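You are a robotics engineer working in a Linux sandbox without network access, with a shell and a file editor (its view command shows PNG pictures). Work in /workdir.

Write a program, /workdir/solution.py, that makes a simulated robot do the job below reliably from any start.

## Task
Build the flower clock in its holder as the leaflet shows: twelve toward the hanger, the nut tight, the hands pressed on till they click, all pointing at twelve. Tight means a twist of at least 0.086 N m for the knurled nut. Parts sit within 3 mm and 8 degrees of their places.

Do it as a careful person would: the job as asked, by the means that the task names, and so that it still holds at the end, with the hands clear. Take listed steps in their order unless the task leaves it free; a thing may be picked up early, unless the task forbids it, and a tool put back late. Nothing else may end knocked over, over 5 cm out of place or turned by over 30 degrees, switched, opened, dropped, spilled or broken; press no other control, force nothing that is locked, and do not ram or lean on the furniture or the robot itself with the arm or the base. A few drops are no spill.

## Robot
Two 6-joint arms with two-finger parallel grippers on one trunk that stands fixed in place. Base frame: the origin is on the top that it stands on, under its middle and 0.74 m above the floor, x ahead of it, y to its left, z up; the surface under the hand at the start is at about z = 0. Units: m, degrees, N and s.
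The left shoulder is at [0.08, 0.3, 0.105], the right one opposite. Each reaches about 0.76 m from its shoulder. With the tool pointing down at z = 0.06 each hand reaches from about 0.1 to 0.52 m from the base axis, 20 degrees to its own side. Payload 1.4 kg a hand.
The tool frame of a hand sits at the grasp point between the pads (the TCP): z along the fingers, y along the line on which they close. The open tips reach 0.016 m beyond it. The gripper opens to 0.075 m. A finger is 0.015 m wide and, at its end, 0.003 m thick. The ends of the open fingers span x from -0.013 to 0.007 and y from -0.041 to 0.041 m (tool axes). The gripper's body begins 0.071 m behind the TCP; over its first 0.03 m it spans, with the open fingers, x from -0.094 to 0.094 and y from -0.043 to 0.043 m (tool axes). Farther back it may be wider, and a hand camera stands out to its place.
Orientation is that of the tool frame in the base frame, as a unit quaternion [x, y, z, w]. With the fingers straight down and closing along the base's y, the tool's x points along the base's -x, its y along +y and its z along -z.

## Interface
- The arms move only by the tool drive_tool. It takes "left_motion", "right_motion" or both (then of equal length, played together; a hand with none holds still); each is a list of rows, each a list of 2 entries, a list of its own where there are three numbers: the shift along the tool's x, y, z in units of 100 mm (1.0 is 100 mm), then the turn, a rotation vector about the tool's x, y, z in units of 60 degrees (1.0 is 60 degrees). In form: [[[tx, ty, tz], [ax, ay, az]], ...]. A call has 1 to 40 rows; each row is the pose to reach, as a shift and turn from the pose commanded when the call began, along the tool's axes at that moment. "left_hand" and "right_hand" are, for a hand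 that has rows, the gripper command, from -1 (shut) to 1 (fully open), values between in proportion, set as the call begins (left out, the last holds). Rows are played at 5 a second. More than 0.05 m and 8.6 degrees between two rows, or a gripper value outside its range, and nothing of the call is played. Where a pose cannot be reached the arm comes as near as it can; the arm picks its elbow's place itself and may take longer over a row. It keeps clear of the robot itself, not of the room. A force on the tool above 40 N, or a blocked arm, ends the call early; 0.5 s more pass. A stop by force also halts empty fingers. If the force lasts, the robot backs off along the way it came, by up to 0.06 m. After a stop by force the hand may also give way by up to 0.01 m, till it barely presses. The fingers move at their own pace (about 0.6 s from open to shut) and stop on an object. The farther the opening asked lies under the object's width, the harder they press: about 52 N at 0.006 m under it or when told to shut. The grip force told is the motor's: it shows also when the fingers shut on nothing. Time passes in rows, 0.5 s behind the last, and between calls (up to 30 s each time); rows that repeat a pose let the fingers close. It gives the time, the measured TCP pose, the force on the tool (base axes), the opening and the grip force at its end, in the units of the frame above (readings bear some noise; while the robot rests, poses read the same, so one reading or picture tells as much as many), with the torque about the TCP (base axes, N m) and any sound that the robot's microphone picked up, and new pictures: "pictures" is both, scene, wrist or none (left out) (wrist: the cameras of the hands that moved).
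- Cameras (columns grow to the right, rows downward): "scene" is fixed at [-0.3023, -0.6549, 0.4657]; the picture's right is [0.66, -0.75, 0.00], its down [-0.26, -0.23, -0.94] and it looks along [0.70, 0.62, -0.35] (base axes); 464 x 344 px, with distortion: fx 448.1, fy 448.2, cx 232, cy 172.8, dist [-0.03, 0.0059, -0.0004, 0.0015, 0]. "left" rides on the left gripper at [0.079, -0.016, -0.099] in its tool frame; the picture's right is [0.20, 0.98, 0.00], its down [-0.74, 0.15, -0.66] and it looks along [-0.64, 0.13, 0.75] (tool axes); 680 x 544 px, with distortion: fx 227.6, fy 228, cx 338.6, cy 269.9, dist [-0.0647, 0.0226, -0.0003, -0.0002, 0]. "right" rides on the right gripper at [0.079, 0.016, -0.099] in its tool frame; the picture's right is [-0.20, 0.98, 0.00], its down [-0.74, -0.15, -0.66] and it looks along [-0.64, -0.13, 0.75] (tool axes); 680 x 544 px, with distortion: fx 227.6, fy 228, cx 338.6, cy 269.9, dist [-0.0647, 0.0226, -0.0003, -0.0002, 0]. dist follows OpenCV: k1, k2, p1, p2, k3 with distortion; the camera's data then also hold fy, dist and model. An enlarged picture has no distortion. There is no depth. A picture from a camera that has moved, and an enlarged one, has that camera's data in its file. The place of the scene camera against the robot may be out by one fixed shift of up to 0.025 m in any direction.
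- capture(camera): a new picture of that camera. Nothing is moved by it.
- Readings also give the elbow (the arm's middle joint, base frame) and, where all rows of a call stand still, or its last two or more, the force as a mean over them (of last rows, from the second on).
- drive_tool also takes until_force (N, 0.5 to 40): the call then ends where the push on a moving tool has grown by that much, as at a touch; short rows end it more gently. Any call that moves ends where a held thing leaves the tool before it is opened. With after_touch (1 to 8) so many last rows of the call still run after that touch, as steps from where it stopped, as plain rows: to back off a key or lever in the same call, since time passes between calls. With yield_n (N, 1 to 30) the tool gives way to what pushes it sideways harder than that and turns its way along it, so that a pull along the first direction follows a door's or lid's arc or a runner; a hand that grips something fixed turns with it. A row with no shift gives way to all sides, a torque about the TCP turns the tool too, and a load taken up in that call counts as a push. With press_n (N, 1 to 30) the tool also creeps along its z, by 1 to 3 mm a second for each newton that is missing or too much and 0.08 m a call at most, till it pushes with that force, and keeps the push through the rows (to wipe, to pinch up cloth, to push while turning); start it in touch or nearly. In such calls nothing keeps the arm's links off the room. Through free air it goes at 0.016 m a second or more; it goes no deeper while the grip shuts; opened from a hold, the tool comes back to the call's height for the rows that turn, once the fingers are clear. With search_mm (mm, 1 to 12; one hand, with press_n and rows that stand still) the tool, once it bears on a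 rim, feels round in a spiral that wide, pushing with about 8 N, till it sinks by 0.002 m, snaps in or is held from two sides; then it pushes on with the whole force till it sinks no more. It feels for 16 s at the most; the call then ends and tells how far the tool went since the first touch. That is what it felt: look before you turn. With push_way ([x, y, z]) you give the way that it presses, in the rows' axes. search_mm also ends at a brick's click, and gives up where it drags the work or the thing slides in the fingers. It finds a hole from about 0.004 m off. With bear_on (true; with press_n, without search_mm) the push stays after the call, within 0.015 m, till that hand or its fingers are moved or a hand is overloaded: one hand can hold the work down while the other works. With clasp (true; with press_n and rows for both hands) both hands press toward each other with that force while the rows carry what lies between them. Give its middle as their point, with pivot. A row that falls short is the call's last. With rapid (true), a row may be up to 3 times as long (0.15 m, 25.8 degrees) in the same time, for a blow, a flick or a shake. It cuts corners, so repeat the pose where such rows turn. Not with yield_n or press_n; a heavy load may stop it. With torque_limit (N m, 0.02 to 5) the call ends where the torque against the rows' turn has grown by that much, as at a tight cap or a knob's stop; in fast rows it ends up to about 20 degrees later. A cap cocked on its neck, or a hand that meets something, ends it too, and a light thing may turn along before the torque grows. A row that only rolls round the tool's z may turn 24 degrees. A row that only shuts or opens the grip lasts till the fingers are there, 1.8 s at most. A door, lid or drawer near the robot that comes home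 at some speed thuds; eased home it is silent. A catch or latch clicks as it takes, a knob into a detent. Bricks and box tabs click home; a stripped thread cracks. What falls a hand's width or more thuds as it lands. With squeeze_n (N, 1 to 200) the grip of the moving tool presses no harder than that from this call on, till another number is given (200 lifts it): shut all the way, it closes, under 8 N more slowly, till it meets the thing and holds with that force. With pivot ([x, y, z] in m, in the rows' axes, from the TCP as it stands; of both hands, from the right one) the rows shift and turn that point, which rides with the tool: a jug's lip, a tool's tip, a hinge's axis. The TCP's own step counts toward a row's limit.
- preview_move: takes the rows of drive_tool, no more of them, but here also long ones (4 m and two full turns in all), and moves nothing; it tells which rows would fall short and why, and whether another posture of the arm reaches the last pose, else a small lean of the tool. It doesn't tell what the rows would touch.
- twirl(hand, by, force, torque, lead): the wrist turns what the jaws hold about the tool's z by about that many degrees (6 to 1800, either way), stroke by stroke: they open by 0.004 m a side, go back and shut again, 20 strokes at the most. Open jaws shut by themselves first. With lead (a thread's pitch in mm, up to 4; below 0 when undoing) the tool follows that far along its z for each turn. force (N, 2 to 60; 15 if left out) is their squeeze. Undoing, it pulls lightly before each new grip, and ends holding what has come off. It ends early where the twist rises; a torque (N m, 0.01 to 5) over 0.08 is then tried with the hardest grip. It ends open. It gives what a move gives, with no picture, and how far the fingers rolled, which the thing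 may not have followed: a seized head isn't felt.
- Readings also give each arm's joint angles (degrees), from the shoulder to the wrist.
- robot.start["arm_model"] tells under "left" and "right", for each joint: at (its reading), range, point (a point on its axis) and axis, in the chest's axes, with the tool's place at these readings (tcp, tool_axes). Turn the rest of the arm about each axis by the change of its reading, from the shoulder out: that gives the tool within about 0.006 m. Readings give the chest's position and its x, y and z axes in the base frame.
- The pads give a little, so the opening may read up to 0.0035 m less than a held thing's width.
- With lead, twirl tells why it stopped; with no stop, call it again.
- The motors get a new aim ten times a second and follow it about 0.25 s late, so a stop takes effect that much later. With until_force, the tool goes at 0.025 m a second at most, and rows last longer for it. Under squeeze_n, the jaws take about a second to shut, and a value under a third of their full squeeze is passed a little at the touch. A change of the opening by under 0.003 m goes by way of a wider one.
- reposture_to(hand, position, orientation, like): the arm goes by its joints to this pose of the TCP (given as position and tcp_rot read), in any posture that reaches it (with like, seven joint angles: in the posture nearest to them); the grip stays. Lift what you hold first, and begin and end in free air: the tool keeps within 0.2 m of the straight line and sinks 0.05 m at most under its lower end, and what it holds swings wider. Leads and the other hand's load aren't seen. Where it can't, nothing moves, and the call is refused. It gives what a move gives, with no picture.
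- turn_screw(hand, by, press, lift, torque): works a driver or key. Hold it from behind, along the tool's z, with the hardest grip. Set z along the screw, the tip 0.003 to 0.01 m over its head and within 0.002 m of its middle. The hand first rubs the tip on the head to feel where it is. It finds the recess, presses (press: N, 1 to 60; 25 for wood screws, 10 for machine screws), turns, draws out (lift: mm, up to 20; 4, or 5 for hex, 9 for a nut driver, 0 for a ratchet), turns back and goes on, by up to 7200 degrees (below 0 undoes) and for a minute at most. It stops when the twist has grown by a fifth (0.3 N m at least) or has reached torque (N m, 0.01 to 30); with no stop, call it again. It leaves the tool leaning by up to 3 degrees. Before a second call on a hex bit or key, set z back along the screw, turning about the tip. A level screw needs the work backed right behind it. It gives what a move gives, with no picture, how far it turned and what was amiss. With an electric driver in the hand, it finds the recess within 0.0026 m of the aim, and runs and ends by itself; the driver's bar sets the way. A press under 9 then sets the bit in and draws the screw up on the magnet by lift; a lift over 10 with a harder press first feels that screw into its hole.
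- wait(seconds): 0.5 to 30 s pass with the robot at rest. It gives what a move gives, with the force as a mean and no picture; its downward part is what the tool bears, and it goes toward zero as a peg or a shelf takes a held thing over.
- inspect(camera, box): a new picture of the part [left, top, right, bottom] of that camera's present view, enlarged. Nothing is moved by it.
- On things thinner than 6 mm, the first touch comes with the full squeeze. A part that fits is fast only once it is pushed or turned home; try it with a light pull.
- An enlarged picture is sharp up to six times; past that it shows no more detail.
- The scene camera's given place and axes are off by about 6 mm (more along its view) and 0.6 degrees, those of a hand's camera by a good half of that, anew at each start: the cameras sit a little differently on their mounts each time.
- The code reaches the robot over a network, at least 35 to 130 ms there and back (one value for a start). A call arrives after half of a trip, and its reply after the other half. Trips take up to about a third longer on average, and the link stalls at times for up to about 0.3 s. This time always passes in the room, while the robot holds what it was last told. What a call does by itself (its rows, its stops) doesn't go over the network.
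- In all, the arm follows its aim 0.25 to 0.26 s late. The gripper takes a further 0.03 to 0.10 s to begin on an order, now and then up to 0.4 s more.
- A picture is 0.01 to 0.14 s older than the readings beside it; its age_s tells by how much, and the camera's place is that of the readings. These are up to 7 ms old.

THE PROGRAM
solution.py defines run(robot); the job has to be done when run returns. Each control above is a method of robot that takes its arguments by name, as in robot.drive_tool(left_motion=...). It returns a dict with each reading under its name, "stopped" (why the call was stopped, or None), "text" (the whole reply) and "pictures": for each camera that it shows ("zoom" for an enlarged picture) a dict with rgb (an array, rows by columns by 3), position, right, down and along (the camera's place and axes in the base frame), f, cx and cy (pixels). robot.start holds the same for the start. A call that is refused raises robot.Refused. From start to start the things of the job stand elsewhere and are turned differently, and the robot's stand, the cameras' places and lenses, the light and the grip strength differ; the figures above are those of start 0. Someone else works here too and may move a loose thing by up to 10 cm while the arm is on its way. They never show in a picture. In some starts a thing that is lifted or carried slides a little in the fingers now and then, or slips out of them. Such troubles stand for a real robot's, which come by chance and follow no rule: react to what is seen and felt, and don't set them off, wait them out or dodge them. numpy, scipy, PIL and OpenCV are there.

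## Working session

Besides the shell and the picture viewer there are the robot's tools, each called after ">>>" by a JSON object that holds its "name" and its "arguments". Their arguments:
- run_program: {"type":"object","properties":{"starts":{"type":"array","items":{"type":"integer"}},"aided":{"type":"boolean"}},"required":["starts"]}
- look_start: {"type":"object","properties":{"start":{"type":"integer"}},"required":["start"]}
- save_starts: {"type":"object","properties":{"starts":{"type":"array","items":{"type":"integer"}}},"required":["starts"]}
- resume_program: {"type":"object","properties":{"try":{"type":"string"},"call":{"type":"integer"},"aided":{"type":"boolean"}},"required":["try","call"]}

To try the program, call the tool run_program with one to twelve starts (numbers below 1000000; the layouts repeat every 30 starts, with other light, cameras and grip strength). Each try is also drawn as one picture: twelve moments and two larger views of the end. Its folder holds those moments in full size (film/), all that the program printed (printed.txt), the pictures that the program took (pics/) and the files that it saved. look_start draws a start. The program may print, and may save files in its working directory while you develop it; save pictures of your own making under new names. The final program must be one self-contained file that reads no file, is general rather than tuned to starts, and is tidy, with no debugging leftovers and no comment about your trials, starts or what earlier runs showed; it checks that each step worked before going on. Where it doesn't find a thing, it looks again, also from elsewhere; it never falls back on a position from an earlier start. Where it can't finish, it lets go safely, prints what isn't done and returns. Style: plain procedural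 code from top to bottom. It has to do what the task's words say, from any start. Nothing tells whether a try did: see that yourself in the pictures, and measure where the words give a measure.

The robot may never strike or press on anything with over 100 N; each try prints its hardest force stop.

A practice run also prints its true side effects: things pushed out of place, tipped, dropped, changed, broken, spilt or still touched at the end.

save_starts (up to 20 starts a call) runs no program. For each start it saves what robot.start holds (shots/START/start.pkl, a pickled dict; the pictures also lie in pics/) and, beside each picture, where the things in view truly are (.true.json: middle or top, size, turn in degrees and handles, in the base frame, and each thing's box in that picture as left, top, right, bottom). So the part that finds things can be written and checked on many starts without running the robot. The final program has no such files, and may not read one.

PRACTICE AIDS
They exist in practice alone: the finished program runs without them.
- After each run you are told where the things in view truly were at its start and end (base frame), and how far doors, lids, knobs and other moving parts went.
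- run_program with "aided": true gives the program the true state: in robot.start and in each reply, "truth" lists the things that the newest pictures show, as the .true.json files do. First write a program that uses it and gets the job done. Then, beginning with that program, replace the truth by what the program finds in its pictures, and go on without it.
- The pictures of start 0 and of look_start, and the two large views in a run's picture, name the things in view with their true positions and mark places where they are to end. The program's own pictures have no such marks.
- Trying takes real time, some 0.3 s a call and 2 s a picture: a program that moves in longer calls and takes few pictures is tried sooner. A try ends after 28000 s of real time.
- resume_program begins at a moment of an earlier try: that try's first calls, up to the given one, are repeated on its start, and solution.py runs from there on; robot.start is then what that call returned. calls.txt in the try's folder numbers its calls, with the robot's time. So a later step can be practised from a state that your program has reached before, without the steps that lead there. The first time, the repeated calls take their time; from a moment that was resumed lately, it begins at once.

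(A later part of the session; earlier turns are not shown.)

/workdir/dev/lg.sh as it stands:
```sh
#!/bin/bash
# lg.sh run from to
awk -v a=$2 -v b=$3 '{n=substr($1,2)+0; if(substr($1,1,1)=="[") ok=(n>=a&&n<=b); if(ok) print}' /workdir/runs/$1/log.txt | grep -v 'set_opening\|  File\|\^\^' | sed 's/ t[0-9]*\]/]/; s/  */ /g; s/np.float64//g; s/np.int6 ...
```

>>> {"name": "run_program", "arguments": {"starts": [62,63,65,68,69,73,76,67,71,72,74,75], "aided": true}}

```text
start 62: the program ran to its end; ended at 1348 s after 1037 calls; force stops 0; side effects: none; picture: runs/019_start62/film.png
truly, at the start (base frame, m): steel hanger middle [0.329, 0.452, 0.021], turned -120.0 degrees; rubber gasket middle [0.425, 0.396, 0.021], turned -120.0 degrees; dial spacer middle [0.228, 0.003, 0.004], turned -65.0 degrees; flowered dial middle [0.271, 0.341, 0.064], turned -120.0 degrees; brass washer middle [0.368, -0.203, 0.021], turned -111.0 degrees; knurled nut middle [0.312, -0.182, 0.024], turned -111.0 degrees; hour hand middle [0.32, -0.243, 0.023], turned -111.0 degrees; minute hand middle [0.305, -0.302, 0.023], turned -111.0 degrees; second hand middle [0.285, -0.359, 0.023], turned -111.0 degrees; hands board middle [0.338, -0.283, 0.012], turned -111.0 degrees; dial board middle [0.327, 0.366, 0.034], turned -120.0 degrees; clock movement middle [0.355, 0.04, 0.067], turned -90.0 degrees; clock holder middle [0.355, 0.04, 0.024], turned -90.0 degrees; clock leaflet middle [0.608, 0.001, 0.133], turned -93.0 degrees; cd spindle middle [0.625, -0.58, 0.043], turned 90.0 degrees; cork block middle [0.615, 0.66, 0.018], turned -102.0 degrees
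truly, at the end (base frame, m): flowered dial middle [0.354, 0.04, 0.076], turned -58.0 degrees; brass washer middle [0.354, 0.041, 0.078], turned -32.0 degrees; knurled nut middle [0.355, 0.04, 0.082], turned -73.0 degrees; hour hand middle [0.366, 0.047, 0.09], turned -61.0 degrees; minute hand middle [0.372, 0.051, 0.096], turned -58.0 degrees; second hand middle [0.377, 0.042, 0.101], turned -86.0 degrees; dial board middle [0.327, 0.366, 0.034], turned -120.0 degrees; hands board middle [0.338, -0.283, 0.012], turned -111.0 degrees
spac@187 nut@364 tight@505 ALL SIT loosen trial heard: snapheard: popheard: snap False

start 63: the program ran to its end; ended at 983 s after 682 calls; force stops 0; side effects: none; picture: runs/019_start63/film.png
truly, at the start (base frame, m): steel hanger middle [0.364, 0.446, 0.021], turned -127.0 degrees; rubber gasket middle [0.453, 0.379, 0.021], turned -127.0 degrees; dial spacer middle [0.462, -0.002, 0.004], turned 97.0 degrees; flowered dial middle [0.294, 0.343, 0.064], turned -127.0 degrees; brass washer middle [0.332, -0.166, 0.021], turned -67.0 degrees; knurled nut middle [0.276, -0.189, 0.024], turned -67.0 degrees; hour hand middle [0.324, -0.229, 0.023], turned -67.0 degrees; minute hand middle [0.354, -0.281, 0.023], turned -67.0 degrees; second hand middle [0.379, -0.336, 0.023], turned -67.0 degrees; hands board middle [0.365, -0.244, 0.012], turned -67.0 degrees; dial board middle [0.352, 0.362, 0.034], turned -127.0 degrees; clock movement middle [0.355, 0.09, 0.067], turned -90.0 degrees; clock holder middle [0.355, 0.09, 0.024], turned -90.0 degrees; clock leaflet middle [0.632, 0.084, 0.133], turned -91.0 degrees; cd spindle middle [0.625, -0.53, 0.043], turned 90.0 degrees
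truly, at the end (base frame, m): flowered dial middle [0.356, 0.09, 0.068], turned -86.0 degrees; brass washer middle [0.356, 0.09, 0.07], turned -26.0 degrees; knurled nut middle [0.356, 0.09, 0.074], turned -45.0 degrees; hour hand middle [0.369, 0.09, 0.082], turned -87.0 degrees; minute hand middle [0.376, 0.09, 0.088], turned -88.0 degrees; second hand middle [0.254, 0.105, 0.003], turned -32.0 degrees; dial board middle [0.351, 0.362, 0.034], turned -127.0 degrees; hands board middle [0.365, -0.244, 0.012], turned -67.0 degrees; clock movement middle [0.356, 0.09, 0.067], turned -90.0 degrees; clock holder middle [0.355, 0.09, 0.024], turned -90.0 degrees
spac@197 nut@371 tight@509 Stopped: the right arm can't reach where it has to go. Not done: second hand.

start 65: the program ran to its end; ended at 1110 s after 796 calls; force stops 0; side effects: none; picture: runs/019_start65/film.png
truly, at the start (base frame, m): steel hanger middle [0.351, 0.586, 0.021], turned -120.0 degrees; rubber gasket middle [0.447, 0.531, 0.021], turned -120.0 degrees; dial spacer middle [0.171, -0.044, 0.004], turned -156.0 degrees; flowered dial middle [0.294, 0.474, 0.064], turned -120.0 degrees; brass washer middle [0.376, 0.02, 0.021], turned -85.0 degrees; knurled nut middle [0.317, 0.015, 0.024], turned -85.0 degrees; hour hand middle [0.35, -0.037, 0.023], turned -85.0 degrees; minute hand middle [0.362, -0.096, 0.023], turned -85.0 degrees; second hand middle [0.368, -0.156, 0.023], turned -85.0 degrees; dial board middle [0.35, 0.5, 0.034], turned -120.0 degrees; hands board middle [0.384, -0.064, 0.012], turned -85.0 degrees; cd spindle middle [0.625, -0.43, 0.043], turned 90.0 degrees; clock movement middle [0.355, 0.19, 0.067], turned -90.0 degrees; clock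 holder middle [0.355, 0.19, 0.024], turned -90.0 degrees
truly, at the end (base frame, m): steel hanger middle [0.374, 0.19, 0.057], turned -91.0 degrees; flowered dial middle [0.355, 0.19, 0.068], turned -88.0 degrees; brass washer middle [0.354, 0.19, 0.07], turned -51.0 degrees; knurled nut middle [0.355, 0.19, 0.074], turned -66.0 degrees; hour hand middle [0.368, 0.19, 0.082], turned -88.0 degrees; minute hand middle [0.25, 0.172, 0.003], turned -149.0 degrees; second hand middle [0.368, -0.156, 0.023], turned -85.0 degrees; dial board middle [0.349, 0.501, 0.034], turned -119.0 degrees; clock movement middle [0.355, 0.19, 0.067], turned -90.0 degrees; clock holder middle [0.355, 0.19, 0.024], turned -90.0 degrees
spac@200 nut@383 tight@504 Stopped: the minute hand won't go onto the shaft. Not done: minute hand, second hand.

start 68: the program ran to its end; ended at 1029 s after 713 calls; force stops 0; side effects: none; picture: runs/019_start68/film.png
truly, at the start (base frame, m): steel hanger middle [0.274, 0.351, 0.021], turned -98.0 degrees; rubber gasket middle [0.384, 0.336, 0.021], turned -98.0 degrees; dial spacer middle [0.304, -0.403, 0.004], turned 166.0 degrees; flowered dial middle [0.262, 0.227, 0.064], turned -98.0 degrees; brass washer middle [0.303, -0.099, 0.021], turned -86.0 degrees; knurled nut middle [0.243, -0.103, 0.024], turned -86.0 degrees; minute hand middle [0.286, -0.215, 0.023], turned -86.0 degrees; second hand middle [0.291, -0.275, 0.023], turned -86.0 degrees; dial board middle [0.304, 0.271, 0.034], turned -98.0 degrees; hands board middle [0.308, -0.184, 0.012], turned -86.0 degrees; clock leaflet middle [0.567, 0.094, 0.133], turned -96.0 degrees; clock movement middle [0.305, 0.04, 0.067], turned -90.0 degrees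; clock holder middle [0.305, 0.04, 0.024], turned -90.0 degrees; cd spindle middle [0.575, -0.58, 0.043], turned 90.0 degrees; cork block middle [0.565, 0.66, 0.018], turned -102.0 degrees
truly, at the end (base frame, m): flowered dial middle [0.305, 0.04, 0.068], turned -90.0 degrees; brass washer middle [0.305, 0.04, 0.07], turned -85.0 degrees; knurled nut middle [0.305, 0.04, 0.074], turned -71.0 degrees; hour hand middle [0.201, 0.034, 0.003], turned -120.0 degrees; minute hand middle [0.286, -0.215, 0.023], turned -86.0 degrees; second hand middle [0.292, -0.275, 0.023], turned -86.0 degrees; dial board middle [0.303, 0.27, 0.034], turned -98.0 degrees; hands board middle [0.309, -0.183, 0.012], turned -86.0 degrees; cd spindle middle [0.575, -0.58, 0.043], turned 90.0 degrees; cork block middle [0.565, 0.66, 0.018], turned -102.0 degrees
spac@217 nut@393 tight@520 Stopped: the hour hand won't go onto the shaft. Not done: hour hand, minute hand, second hand.

start 69: the program ran to its end; ended at 986 s after 695 calls; force stops 0; side effects: none; picture: runs/019_start69/film.png
truly, at the start (base frame, m): steel hanger middle [0.261, 0.586, 0.021], turned -81.0 degrees; rubber gasket middle [0.37, 0.604, 0.021], turned -81.0 degrees; dial spacer middle [0.124, -0.038, 0.004], turned 149.0 degrees; flowered dial middle [0.287, 0.463, 0.064], turned -81.0 degrees; brass washer middle [0.371, -0.042, 0.021], turned -88.0 degrees; knurled nut middle [0.311, -0.044, 0.024], turned -88.0 degrees; hour hand middle [0.342, -0.098, 0.023], turned -88.0 degrees; minute hand middle [0.351, -0.157, 0.023], turned -88.0 degrees; second hand middle [0.355, -0.217, 0.023], turned -88.0 degrees; clock movement middle [0.355, 0.19, 0.067], turned -90.0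 degrees; clock holder middle [0.355, 0.19, 0.024], turned -90.0 degrees; clock leaflet middle [0.604, 0.249, 0.133], turned -93.0 degrees; hands board middle [0.375, -0.127, 0.012], turned -88.0 degrees; dial board middle [0.313, 0.518, 0.034], turned -81.0 degrees; cd spindle middle [0.625, -0.43, 0.043], turned 90.0 degrees
truly, at the end (base frame, m): flowered dial middle [0.355, 0.19, 0.068], turned -92.0 degrees; brass washer middle [0.355, 0.19, 0.07], turned -59.0 degrees; knurled nut middle [0.354, 0.19, 0.074], turned -72.0 degrees; hour hand middle [0.251, 0.185, 0.003], turned -121.0 degrees; minute hand middle [0.351, -0.157, 0.023], turned -88.0 degrees; dial board middle [0.313, 0.518, 0.034], turned -81.0 degrees; clock movement middle [0.354, 0.19, 0.067], turned -90.0 degrees; clock holder middle [0.355, 0.19, 0.024], turned -90.0 degrees; hands board middle [0.375, -0.126, 0.012], turned -88.0 degrees
spac@177 nut@357 tight@490 Stopped: the hour hand won't go onto the shaft. Not done: hour hand, minute hand, second hand.

start 73: the program ran to its end; ended at 1380 s after 1009 calls; force stops 0; side effects: none; picture: runs/019_start73/film.png
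truly, at the start (base frame, m): steel hanger middle [0.27, 0.397, 0.021], turned -111.0 degrees; rubber gasket middle [0.374, 0.358, 0.021], turned -111.0 degrees; dial spacer middle [0.427, 0.112, 0.004], turned 17.0 degrees; flowered dial middle [0.231, 0.278, 0.064], turned -111.0 degrees; brass washer middle [0.332, -0.134, 0.021], turned -102.0 degrees; knurled nut middle [0.273, -0.121, 0.024], turned -102.0 degrees; hour hand middle [0.289, -0.181, 0.023], turned -102.0 degrees; minute hand middle [0.284, -0.241, 0.023], turned -102.0 degrees; second hand middle [0.272, -0.3, 0.023], turned -102.0 degrees; dial board middle [0.282, 0.313, 0.034], turned -111.0 degrees; hands board middle [0.314, -0.217, 0.012], turned -102.0 degrees; clock movement middle [0.305, 0.04, 0.067], turned -90.0 degrees; clock holder middle [0.305, 0.04, 0.024], turned -90.0 degrees; clock leaflet middle [0.583, 0.032, 0.133], turned -89.0 degrees; cd spindle middle [0.575, -0.58, 0.043], turned 90.0 degrees; cork block middle [0.565, 0.66, 0.018], turned -102.0 degrees
truly, at the end (base frame, m): flowered dial middle [0.306, 0.04, 0.068], turned -89.0 degrees; brass washer middle [0.305, 0.04, 0.07], turned -85.0 degrees; knurled nut middle [0.305, 0.04, 0.074], turned -106.0 degrees; hour hand middle [0.319, 0.04, 0.082], turned -89.0 degrees; minute hand middle [0.202, 0.057, 0.003], turned -30.0 degrees; second hand middle [0.272, -0.3, 0.023], turned -102.0 degrees; dial board middle [0.282, 0.314, 0.034], turned -111.0 degrees; hands board middle [0.314, -0.217, 0.012], turned -102.0 degrees; cd spindle middle [0.575, -0.58, 0.043], turned 90.0 degrees; cork block middle [0.565, 0.66, 0.018], turned -102.0 degrees
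spac@190 nut@418 tight@551 Stopped: the minute hand won't go onto the shaft. Not done: minute hand, second hand.

start 76: the program ran to its end; ended at 1218 s after 848 calls; force stops 0; side effects: none; picture: runs/019_start76/film.png
truly, at the start (base frame, m): steel hanger middle [0.226, 0.46, 0.021], turned -55.0 degrees; rubber gasket middle [0.317, 0.523, 0.021], turned -55.0 degrees; dial spacer middle [0.274, -0.211, 0.012], turned 148.0 degrees; flowered dial middle [0.303, 0.361, 0.064], turned -55.0 degrees; brass washer middle [0.305, -0.066, 0.021], turned -90.0 degrees; hour hand middle [0.274, -0.122, 0.023], turned -90.0 degrees; minute hand middle [0.282, -0.182, 0.023], turned -90.0 degrees; second hand middle [0.284, -0.242, 0.023], turned -90.0 degrees; dial board middle [0.303, 0.422, 0.034], turned -55.0 degrees; hands board middle [0.306, -0.151, 0.012], turned -90.0 degrees; clock movement middle [0.305, 0.09, 0.067], turned -90.0 degrees; clock holder middle [0.305, 0.09, 0.024], turned -90.0 degrees; cd spindle middle [0.575, -0.53, 0.043], turned 90.0 degrees; clock leaflet middle [0.565, 0.0, 0.133], turned -88.0 degrees
truly, at the end (base frame, m): flowered dial middle [0.305, 0.09, 0.068], turned -91.0 degrees; brass washer middle [0.305, 0.09, 0.07], turned -81.0 degrees; knurled nut middle [0.305, 0.09, 0.074], turned -111.0 degrees; hour hand middle [0.318, 0.09, 0.082], turned -91.0 degrees; minute hand middle [0.325, 0.09, 0.088], turned -91.0 degrees; second hand middle [0.327, 0.09, 0.093], turned -90.0 degrees; dial board middle [0.302, 0.422, 0.034], turned -55.0 degrees; hands board middle [0.306, -0.151, 0.012], turned -90.0 degrees; clock movement middle [0.305, 0.09, 0.067], turned -90.0 degrees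; cd spindle middle [0.575, -0.53, 0.043], turned 90.0 degrees; clock holder middle [0.305, 0.09, 0.024], turned -90.0 degrees
spac@181 nut@349 tight@478 ALL SIT

start 67: the program ran to its end; ended at 1453 s after 1092 calls; force stops 0; side effects: none; picture: runs/019_start67/film.png
truly, at the start (base frame, m): steel hanger middle [0.289, 0.366, 0.021], turned -66.0 degrees; rubber gasket middle [0.391, 0.41, 0.021], turned -66.0 degrees; dial spacer middle [0.228, -0.092, 0.004], turned 133.0 degrees; flowered dial middle [0.344, 0.254, 0.064], turned -66.0 degrees; brass washer middle [0.376, -0.256, 0.021], turned -122.0 degrees; knurled nut middle [0.325, -0.224, 0.024], turned -122.0 degrees; hour hand middle [0.32, -0.286, 0.023], turned -122.0 degrees; minute hand middle [0.294, -0.341, 0.023], turned -122.0 degrees; second hand middle [0.264, -0.393, 0.023], turned -122.0 degrees; dial board middle [0.357, 0.314, 0.034], turned -66.0 degrees; hands board middle [0.331, -0.328, 0.012], turned -122.0 degrees; clock movement middle [0.355, -0.01, 0.067], turned -90.0 degrees; clock holder middle [0.355, -0.01, 0.024], turned -90.0 degrees; clock leaflet middle [0.625, -0.01, 0.133], turned -90.0 degrees; cork block middle [0.615, 0.61, 0.018], turned -102.0 degrees; cd spindle middle [0.625, -0.63, 0.043], turned 90.0 degrees
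truly, at the end (base frame, m): flowered dial middle [0.354, -0.01, 0.068], turned -90.0 degrees; brass washer middle [0.354, -0.01, 0.07], turned -90.0 degrees; knurled nut middle [0.355, -0.01, 0.074], turned -137.0 degrees; hour hand middle [0.368, -0.01, 0.082], turned -90.0 degrees; minute hand middle [0.375, -0.01, 0.088], turned -90.0 degrees; second hand middle [0.377, -0.011, 0.093], turned -91.0 degrees; hands board middle [0.331, -0.328, 0.012], turned -122.0 degrees; dial board middle [0.356, 0.314, 0.034], turned -66.0 degrees
spac@216 nut@424 tight@574 ALL SIT

start 71: the program ran to its end; ended at 1085 s after 722 calls; force stops 0; side effects: none; picture: runs/019_start71/film.png
truly, at the start (base frame, m): steel hanger middle [0.256, 0.412, 0.021], turned -69.0 degrees; rubber gasket middle [0.36, 0.451, 0.021], turned -69.0 degrees; dial spacer middle [0.157, 0.09, 0.004], turned -120.0 degrees; flowered dial middle [0.306, 0.297, 0.064], turned -69.0 degrees; brass washer middle [0.332, -0.124, 0.021], turned -91.0 degrees; knurled nut middle [0.272, -0.123, 0.024], turned -91.0 degrees; hour hand middle [0.299, -0.179, 0.023], turned -91.0 degrees; minute hand middle [0.305, -0.239, 0.023], turned -91.0 degrees; second hand middle [0.306, -0.299, 0.023], turned -91.0 degrees; dial board middle [0.321, 0.356, 0.034], turned -69.0 degrees; hands board middle [0.33, -0.209, 0.012], turned -91.0 degrees; clock movement middle [0.355, 0.09, 0.067], turned -90.0 degrees; clock holder middle [0.355, 0.09, 0.024], turned -90.0 degrees; cd spindle middle [0.625, -0.53, 0.043], turned 90.0 degrees; clock leaflet middle [0.616, -0.002, 0.133], turned -85.0 degrees
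truly, at the end (base frame, m): flowered dial middle [0.355, 0.09, 0.068], turned -89.0 degrees; brass washer middle [0.355, 0.09, 0.07], turned -63.0 degrees; knurled nut middle [0.355, 0.09, 0.074], turned -86.0 degrees; hour hand middle [0.369, 0.09, 0.082], turned -90.0 degrees; minute hand middle [0.376, 0.09, 0.088], turned -89.0 degrees; second hand middle [0.377, 0.09, 0.093], turned -90.0 degrees; dial board middle [0.321, 0.356, 0.034], turned -69.0 degrees; hands board middle [0.331, -0.209, 0.012], turned -91.0 degrees; clock movement middle [0.355, 0.09, 0.067], turned -89.0 degrees
spac@175 nut@349 tight@481 ALL SIT loosen trial heard: snap True

start 72: the program ran to its end; ended at 999 s after 694 calls; force stops 0; side effects: none; picture: runs/019_start72/film.png
truly, at the start (base frame, m): steel hanger middle [0.254, 0.373, 0.021], turned -98.0 degrees; rubber gasket middle [0.364, 0.358, 0.021], turned -98.0 degrees; dial spacer middle [0.192, -0.085, 0.004], turned 141.0 degrees; flowered dial middle [0.243, 0.248, 0.064], turned -98.0 degrees; brass washer middle [0.317, -0.233, 0.021], turned -84.0 degrees; knurled nut middle [0.257, -0.239, 0.024], turned -84.0 degrees; hour hand middle [0.291, -0.291, 0.023], turned -84.0 degrees; minute hand middle [0.304, -0.35, 0.023], turned -84.0 degrees; second hand middle [0.312, -0.409, 0.023], turned -84.0 degrees; hands board middle [0.326, -0.317, 0.012], turned -84.0 degrees; dial board middle [0.285, 0.293, 0.034], turned -98.0 degrees; clock leaflet middle [0.569, 0.048, 0.133], turned -96.0 degrees; clock movement middle [0.305, -0.01, 0.067], turned -90.0 degrees; clock holder middle [0.305, -0.01, 0.024], turned -90.0 degrees; cork block middle [0.565, 0.61, 0.018], turned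 -102.0 degrees; cd spindle middle [0.575, -0.63, 0.043], turned 90.0 degrees
truly, at the end (base frame, m): flowered dial middle [0.306, -0.009, 0.068], turned -90.0 degrees; brass washer middle [0.306, -0.009, 0.07], turned -91.0 degrees; knurled nut middle [0.305, -0.009, 0.074], turned -69.0 degrees; hour hand middle [0.204, -0.012, 0.003], turned -79.0 degrees; minute hand middle [0.304, -0.35, 0.023], turned -84.0 degrees; second hand middle [0.312, -0.409, 0.023], turned -84.0 degrees; hands board middle [0.326, -0.317, 0.012], turned -84.0 degrees; dial board middle [0.285, 0.293, 0.034], turned -98.0 degrees; cork block middle [0.565, 0.61, 0.018], turned -102.0 degrees; cd spindle middle [0.575, -0.63, 0.043], turned 90.0 degrees
spac@209 nut@363 tight@498 Stopped: the hour hand won't go onto the shaft. Not done: hour hand, minute hand, second hand.

start 74: the program ran to its end; ended at 1191 s after 804 calls; force stops 0; side effects: none; picture: runs/019_start74/film.png
truly, at the start (base frame, m): steel hanger middle [0.345, 0.478, 0.021], turned -116.0 degrees; rubber gasket middle [0.445, 0.43, 0.021], turned -116.0 degrees; dial spacer middle [0.272, -0.257, 0.01], turned 141.0 degrees; flowered dial middle [0.296, 0.363, 0.064], turned -116.0 degrees; brass washer middle [0.345, -0.094, 0.021], turned -73.0 degrees; knurled nut middle [0.287, -0.111, 0.024], turned -73.0 degrees; hour hand middle [0.331, -0.156, 0.023], turned -73.0 degrees; minute hand middle [0.355, -0.211, 0.023], turned -73.0 degrees; second hand middle [0.374, -0.268, 0.023], turned -73.0 degrees; dial board middle [0.349, 0.393, 0.034], turned -116.0 degrees; hands board middle [0.37, -0.175, 0.012], turned -73.0 degrees; clock movement middle [0.355, 0.09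, 0.067], turned -90.0 degrees; clock holder middle [0.355, 0.09, 0.024], turned -90.0 degrees; cd spindle middle [0.625, -0.53, 0.043], turned 90.0 degrees; clock leaflet middle [0.634, 0.002, 0.133], turned -89.0 degrees
truly, at the end (base frame, m): flowered dial middle [0.356, 0.091, 0.068], turned -88.0 degrees; brass washer middle [0.356, 0.091, 0.07], turned -27.0 degrees; knurled nut middle [0.356, 0.09, 0.074], turned -54.0 degrees; hour hand middle [0.369, 0.09, 0.082], turned -89.0 degrees; minute hand middle [0.376, 0.09, 0.088], turned -91.0 degrees; second hand middle [0.378, 0.09, 0.093], turned -91.0 degrees; dial board middle [0.349, 0.393, 0.034], turned -115.0 degrees; hands board middle [0.37, -0.175, 0.012], turned -73.0 degrees; clock movement middle [0.356, 0.09, 0.067], turned -90.0 degrees; clock holder middle [0.355, 0.09, 0.024], turned -90.0 degrees
spac@201 nut@372 tight@498 ALL SIT

start 75: the program ran to its end; ended at 1393 s after 974 calls; force stops 0; side effects: clock second is still touched; picture: runs/019_start75/film.png
truly, at the start (base frame, m): steel hanger middle [0.267, 0.329, 0.021], turned -113.0 degrees; rubber gasket middle [0.369, 0.285, 0.021], turned -113.0 degrees; dial spacer middle [0.237, -0.308, 0.012], turned -106.0 degrees; flowered dial middle [0.223, 0.212, 0.064], turned -113.0 degrees; brass washer middle [0.326, -0.306, 0.021], turned -93.0 degrees; knurled nut middle [0.266, -0.303, 0.024], turned -93.0 degrees; hour hand middle [0.292, -0.359, 0.023], turned -93.0 degrees; minute hand middle [0.296, -0.419, 0.023], turned -93.0 degrees; second hand middle [0.294, -0.479, 0.023], turned -93.0 degrees; hands board middle [0.322, -0.391, 0.012], turned -93.0 degrees; dial board middle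 [0.275, 0.244, 0.034], turned -113.0 degrees; clock movement middle [0.305, -0.06, 0.067], turned -90.0 degrees; clock holder middle [0.305, -0.06, 0.024], turned -90.0 degrees; clock leaflet middle [0.581, -0.04, 0.133], turned -90.0 degrees; cork block middle [0.565, 0.56, 0.018], turned -102.0 degrees; cd spindle middle [0.575, -0.68, 0.043], turned 90.0 degrees
truly, at the end (base frame, m): flowered dial middle [0.306, -0.059, 0.068], turned -89.0 degrees; brass washer middle [0.306, -0.059, 0.07], turned -40.0 degrees; knurled nut middle [0.305, -0.06, 0.074], turned -38.0 degrees; hour hand middle [0.319, -0.059, 0.082], turned -89.0 degrees; minute hand middle [0.326, -0.06, 0.088], turned -90.0 degrees; second hand middle [0.328, -0.063, 0.108], turned -90.0 degrees; clock movement middle [0.305, -0.06, 0.067], turned -90.0 degrees; clock holder middle [0.305, -0.06, 0.024], turned -90.0 degrees; clock leaflet middle [0.581, -0.04, 0.133], turned -90.0 degrees; dial board middle [0.275, 0.244, 0.034], turned -113.0 degrees; hands board middle [0.322, -0.39, 0.012], turned -93.0 degrees
spac@202 nut@403 tight@536 ALL SIT EXC Unfinished("the second hand won't go onto the shaft")
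```

```bash
cd /workdir; dev/lg.sh 019_start72 519 580 175 | grep -v 'travel\|lift' | head -60
```

```text
[520] watch L -> True hour xyz[ -1.24 -0.15 105.79] yaw1.1 tilt3.2 inhand[-0.29 0.07 18.25] spin0 w11.3
[522] pic 521 r x1.0 H+77 M-39 dB+93 hB+75 dial+84
[522] pic 522 r x4.3 nut+87 M+94 hour+95
[522] study_shaft R hour hand -> True hour xyz[ -1.29 0.1 107.14] yaw1.1 tilt3.0 inhand[-0.26 0.07 18.24] spin0 w11.3
[524] pic 523 l x1.0 H+78 M+58 dB+100 hB+68 dial+76
[524] pic 524 l x5.4 nut+89 M+86 hour+72/90
[524] study_shaft L hour hand -> True hour xyz[ -1.65 0.11 106.83] yaw0.1 tilt3.5 inhand[ 0.14 0.07 18.43] spin-1 w11.3
[525] trim R -> True miss[-0.23 -0.58 0.61] hour xyz[ -0.3 -0.71 107.44] yaw-0.1 tilt3.6 inhand[ 0.14 0.07 18.43] spin-1 w11.3
[526] CALL drive_tool ['right hand out of reach, approached as far as the arm can: row 3 (row 3: the arm would meet the other arm; sho']
[527] sink R -> False dz17.8 lag[-0.05 -0.03 0.11 -0.09 -0.01 -0.05] hour xyz[ -0.1 -0.28 107.34] yaw-0.0 tilt3.7 inhand[ 0.14 0.07 18.43] spin-1 w11.3
[529] pic 528 r x1.0 H+74 M-22 dB+85 hB+68 dial+72
[529] pic 529 r x4.3 nut+74 M+83 hour+94
[529] study_shaft R hour hand -> True hour xyz[ -0.6 0.03 107.73] yaw1.0 tilt3.2 inhand[ 0.16 0.12 17.63] spin-0 w11.3
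[531] pic 530 l x1.0 H+58 M-33 dB+100 hB-29 dial+78
[531] pic 531 l x5.3 nut+94 M+92 hour+81/81/96
[531] study_shaft L hour hand -> True hour xyz[ -0.87 0.06 106.76] yaw1.2 tilt4.8 inhand[ 0.6 0.11 18.54] spin0 w11.3
[533] trim R -> True miss[-0.28 -0.19 -0.09] hour xyz[ -0.37 -0.33 106.67] yaw1.0 tilt4.8 inhand[ 0.6 0.11 18.54] spin0 w11.3
[534] CALL drive_tool ['right hand out of reach, approached as far as the arm can: row 2 (row 2: the arm would meet the other arm; sho']
[535] sink R -> False dz24.5 lag[-0.01 0.08 -0.04 0.05 0.08 -0.01] hour xyz[ -0.54 0.48 106.55] yaw1.2 tilt4.9 inhand[ 0.6 0.11 18.54] spin0 w11.3
[536] wiggle R -> hour xyz[ -0.86 0.35 106.56] yaw1.2 tilt4.8 inhand[ 0.6 0.11 18.54] spin0 w11.3
[537] CALL drive_tool ['right hand out of reach, approached as far as the arm can: row 2 (row 2: the arm would meet the other arm; sho']
[538] sink R -> False dz24.6 lag[ 0.01 0.01 0.05 -0.06 0. 0.01] hour xyz[ -0.77 0.15 106.56] yaw1.2 tilt4.8 inhand[ 0.6 0.11 18.54] spin0 w11.3
[539] wiggle R -> hour xyz[ -0.87 -0.47 106.77] yaw1.1 tilt4.7 inhand[ 0.6 0.11 18.54] spin0 w11.3
[540] CALL drive_tool ['right hand out of reach, approached as far as the arm can: row 3 (row 3: the arm would meet the other arm; sho']
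[541] sink R -> False dz24.7 lag[ 0.03 0.08 -0.05 0.06 0.08 0.03] hour xyz[ -0.87 -0.44 106.67] yaw1.2 tilt4.8 inhand[ 0.6 0.11 18.54] spin0 w11.3
[542] pic 542 r x4.3 nut+83 M+94 hour+91
[542] study_shaft R hour hand -> True hour xyz[ -0.45 -0.45 107.47] yaw1.0 tilt3.0 inhand[ 0.05 0.12 17.78] spin-0 w11.3
[543] pic 543 l x5.3 nut+89 M+92 hour+79/75/75/85
[543] study_shaft L hour hand -> True hour xyz[ -0.72 -0.45 107.71] yaw1.0 tilt3.0 inhand[ 0.24 0.14 17.54] spin-0 w11.3
[544] move R -> miss[-1.21 -1.42 -4.53] rot[ 0.45 0.33 -0.03] hour xyz[ -2.03 -2.01 101.45] yaw0.9 tilt2.5 inhand[ 0.24 0.14 17.54] spin-0 w11.3
[546] pic 545 r x1.0 H+77 M-28 dB+88 hB+74 dial+85
[546] pic 546 r x4.2 nut+74 M+89 hour+93
[546] study_shaft R hour hand -> True hour xyz[ -2.06 -2.05 101.41] yaw1.0 tilt2.4 inhand[ 0.25 0.14 17.5 ] spin-0 w11.3
[548] pic 547 l x1.0 H+85 M-54 dB+97 hB-44 dial+76
[548] pic 548 l x5.3 nut+89 M+91 hour+59/56/81/76
[548] study_shaft L hour hand -> True hour xyz[ -1.9 -2.02 100.18] yaw0.6 tilt4.3 inhand[ 0.33 0.13 18.75] spin-0 w11.3
[549] CALL drive_tool ['right hand out of reach, approached as far as the arm can: row 3 (row 3: the arm would meet the other arm; sho']
[552] pic 551 r x1.0 H+76 M-39 dB+98 hB+75 dial+80
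[552] pic 552 r x4.3 nut+73 M+91 hour+91
[552] study_shaft R hour hand -> True hour xyz[ -3.04 -1.08 104.03] yaw1.7 tilt2.0 inhand[-0.05 0.14 17.97] spin-0 w11.3
[554] pic 553 l x1.0 H+83 M-44 dB+98 hB-50 dial+78
[554] pic 554 l x5.3 nut+85 M+92 hour+64/86
[554] study_shaft L hour hand -> True hour xyz[ -3.19 -1.08 103.6 ] yaw1.0 tilt2.5 inhand[ 0.17 0.13 18.36] spin-1 w11.3
[556] trim R -> True miss[-0.41 -0.08 0.04] hour xyz[ -0.38 -0.08 103.64] yaw1.1 tilt3.3 inhand[ 0.17 0.13 18.36] spin-1 w11.3
[557] CALL drive_tool ['right hand out of reach, approached as far as the arm can: row 2 (row 2: the arm would meet the other arm; sho']
[558] sink R -> False dz14.1 lag[-0.02 0.09 -0.09 0.08 0.07 -0.02] hour xyz[ 0.25 0.55 103.64] yaw1.0 tilt3.4 inhand[ 0.17 0.13 18.36] spin-1 w11.3
[560] pic 559 r x1.0 H+69 M-44 dB+87 hB+75 dial+94
[560] pic 560 r x4.2 nut+78 M+97 hour+85
[560] study_shaft R hour hand -> True hour xyz[ 0.21 0.22 104.36] yaw1.7 tilt2.6 inhand[ 0.15 0.14 17.65] spin-0 w11.3
[562] pic 561 l x1.0 H+79 M-46 dB+98 hB+59 dial+76
[562] pic 562 l x5.3 nut+80 M+89 hour+70/81/93
[562] study_shaft L hour hand -> True hour xyz[ -0.5 0.23 103.48] yaw3.2 tilt5.4 inhand[ 1.01 0.14 18.37] spin2 w11.3
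[563] trim R -> True miss[-0.22 -0. 0.01] hour xyz[ -0.19 0. 103.49] yaw3.2 tilt5.3 inhand[ 1.01 0.14 18.37] spin2 w11.3
[564] CALL drive_tool ['right hand out of reach, approached as far as the arm can: row 2 (row 2: the arm would meet the other arm; sho']
[565] sink R -> False dz21.5 lag[-0.03 0.07 -0.06 0.07 0.07 -0.03] hour xyz[ -0.4 0.13 103.48] yaw3.2 tilt5.4 inhand[ 1.01 0.14 18.37] spin2 w11.3
[566] wiggle R -> hour xyz[ -0.3 0.33 103.38] yaw3.2 tilt5.4 inhand[ 1.01 0.14 18.37] spin2 w11.3
[567] CALL drive_tool ['right hand out of reach, approached as far as the arm can: row 2 (row 2: the arm would meet the other arm; sho']
[568] sink R -> False dz21.5 lag[-0.02 -0.01 0.05 -0.05 -0. -0.02] hour xyz[ -0.39 0.43 103.48] yaw3.2 tilt5.4 inhand[ 1.01 0.14 18.37] spin2 w11.3
[569] wiggle R -> hour xyz[ -0.7 0.42 103.48] yaw3.3 tilt5.4 inhand[ 1.01 0.14 18.37] spin2 w11.3
[570] CALL drive_tool ['right hand out of reach, approached as far as the arm can: row 2 (row 2: the arm would meet the other arm; sho']
```

```bash
cd /workdir; ls; wc -l src/*.py; for s in 62 63 65 67 68 69 71 72 73 74 75 76; do echo "== $s: $(grep -c 'meet the other arm' runs/019_start$s/log.txt 2>/dev/null) ; $(tail -2 runs/019_start$s/printed.txt | tr '\n' ' ' | cut -c1-200)"; done
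```

```text
bak
dev
pics
runs
shots
solution.py
src
start0
tmp
  339 src/a_geom.py
  202 src/b_shapes.py
  488 src/c_vision.py
  254 src/d_motion.py
  336 src/e_plan.py
  548 src/f_tasks.py
   63 src/z_run.py
 2230 total
== 62: 22 ; spac@187 nut@364 tight@505 ALL SIT loosen trial heard: snapheard: popheard: snap False 
== 63: 0 ; spac@197 nut@371 tight@509 Stopped: the right arm can't reach where it has to go. Not done: second hand. 
== 65: 15 ; spac@200 nut@383 tight@504 Stopped: the minute hand won't go onto the shaft. Not done: minute hand, second hand. 
== 67: 34 ; spac@216 nut@424 tight@574 ALL SIT 
== 68: 20 ; spac@217 nut@393 tight@520 Stopped: the hour hand won't go onto the shaft. Not done: hour hand, minute hand, second hand. 
== 69: 9 ; spac@177 nut@357 tight@490 Stopped: the hour hand won't go onto the shaft. Not done: hour hand, minute hand, second hand. 
== 71: 0 ; spac@175 nut@349 tight@481 ALL SIT loosen trial heard: snap True 
== 72: 22 ; spac@209 nut@363 tight@498 Stopped: the hour hand won't go onto the shaft. Not done: hour hand, minute hand, second hand. 
== 73: 41 ; spac@190 nut@418 tight@551 Stopped: the minute hand won't go onto the shaft. Not done: minute hand, second hand. 
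== 74: 0 ; spac@201 nut@372 tight@498 ALL SIT 
== 75: 44 ; spac@202 nut@403 tight@536 ALL SIT EXC Unfinished("the second hand won't go onto the shaft") 
== 76: 11 ; spac@181 nut@349 tight@478 ALL SIT 
```

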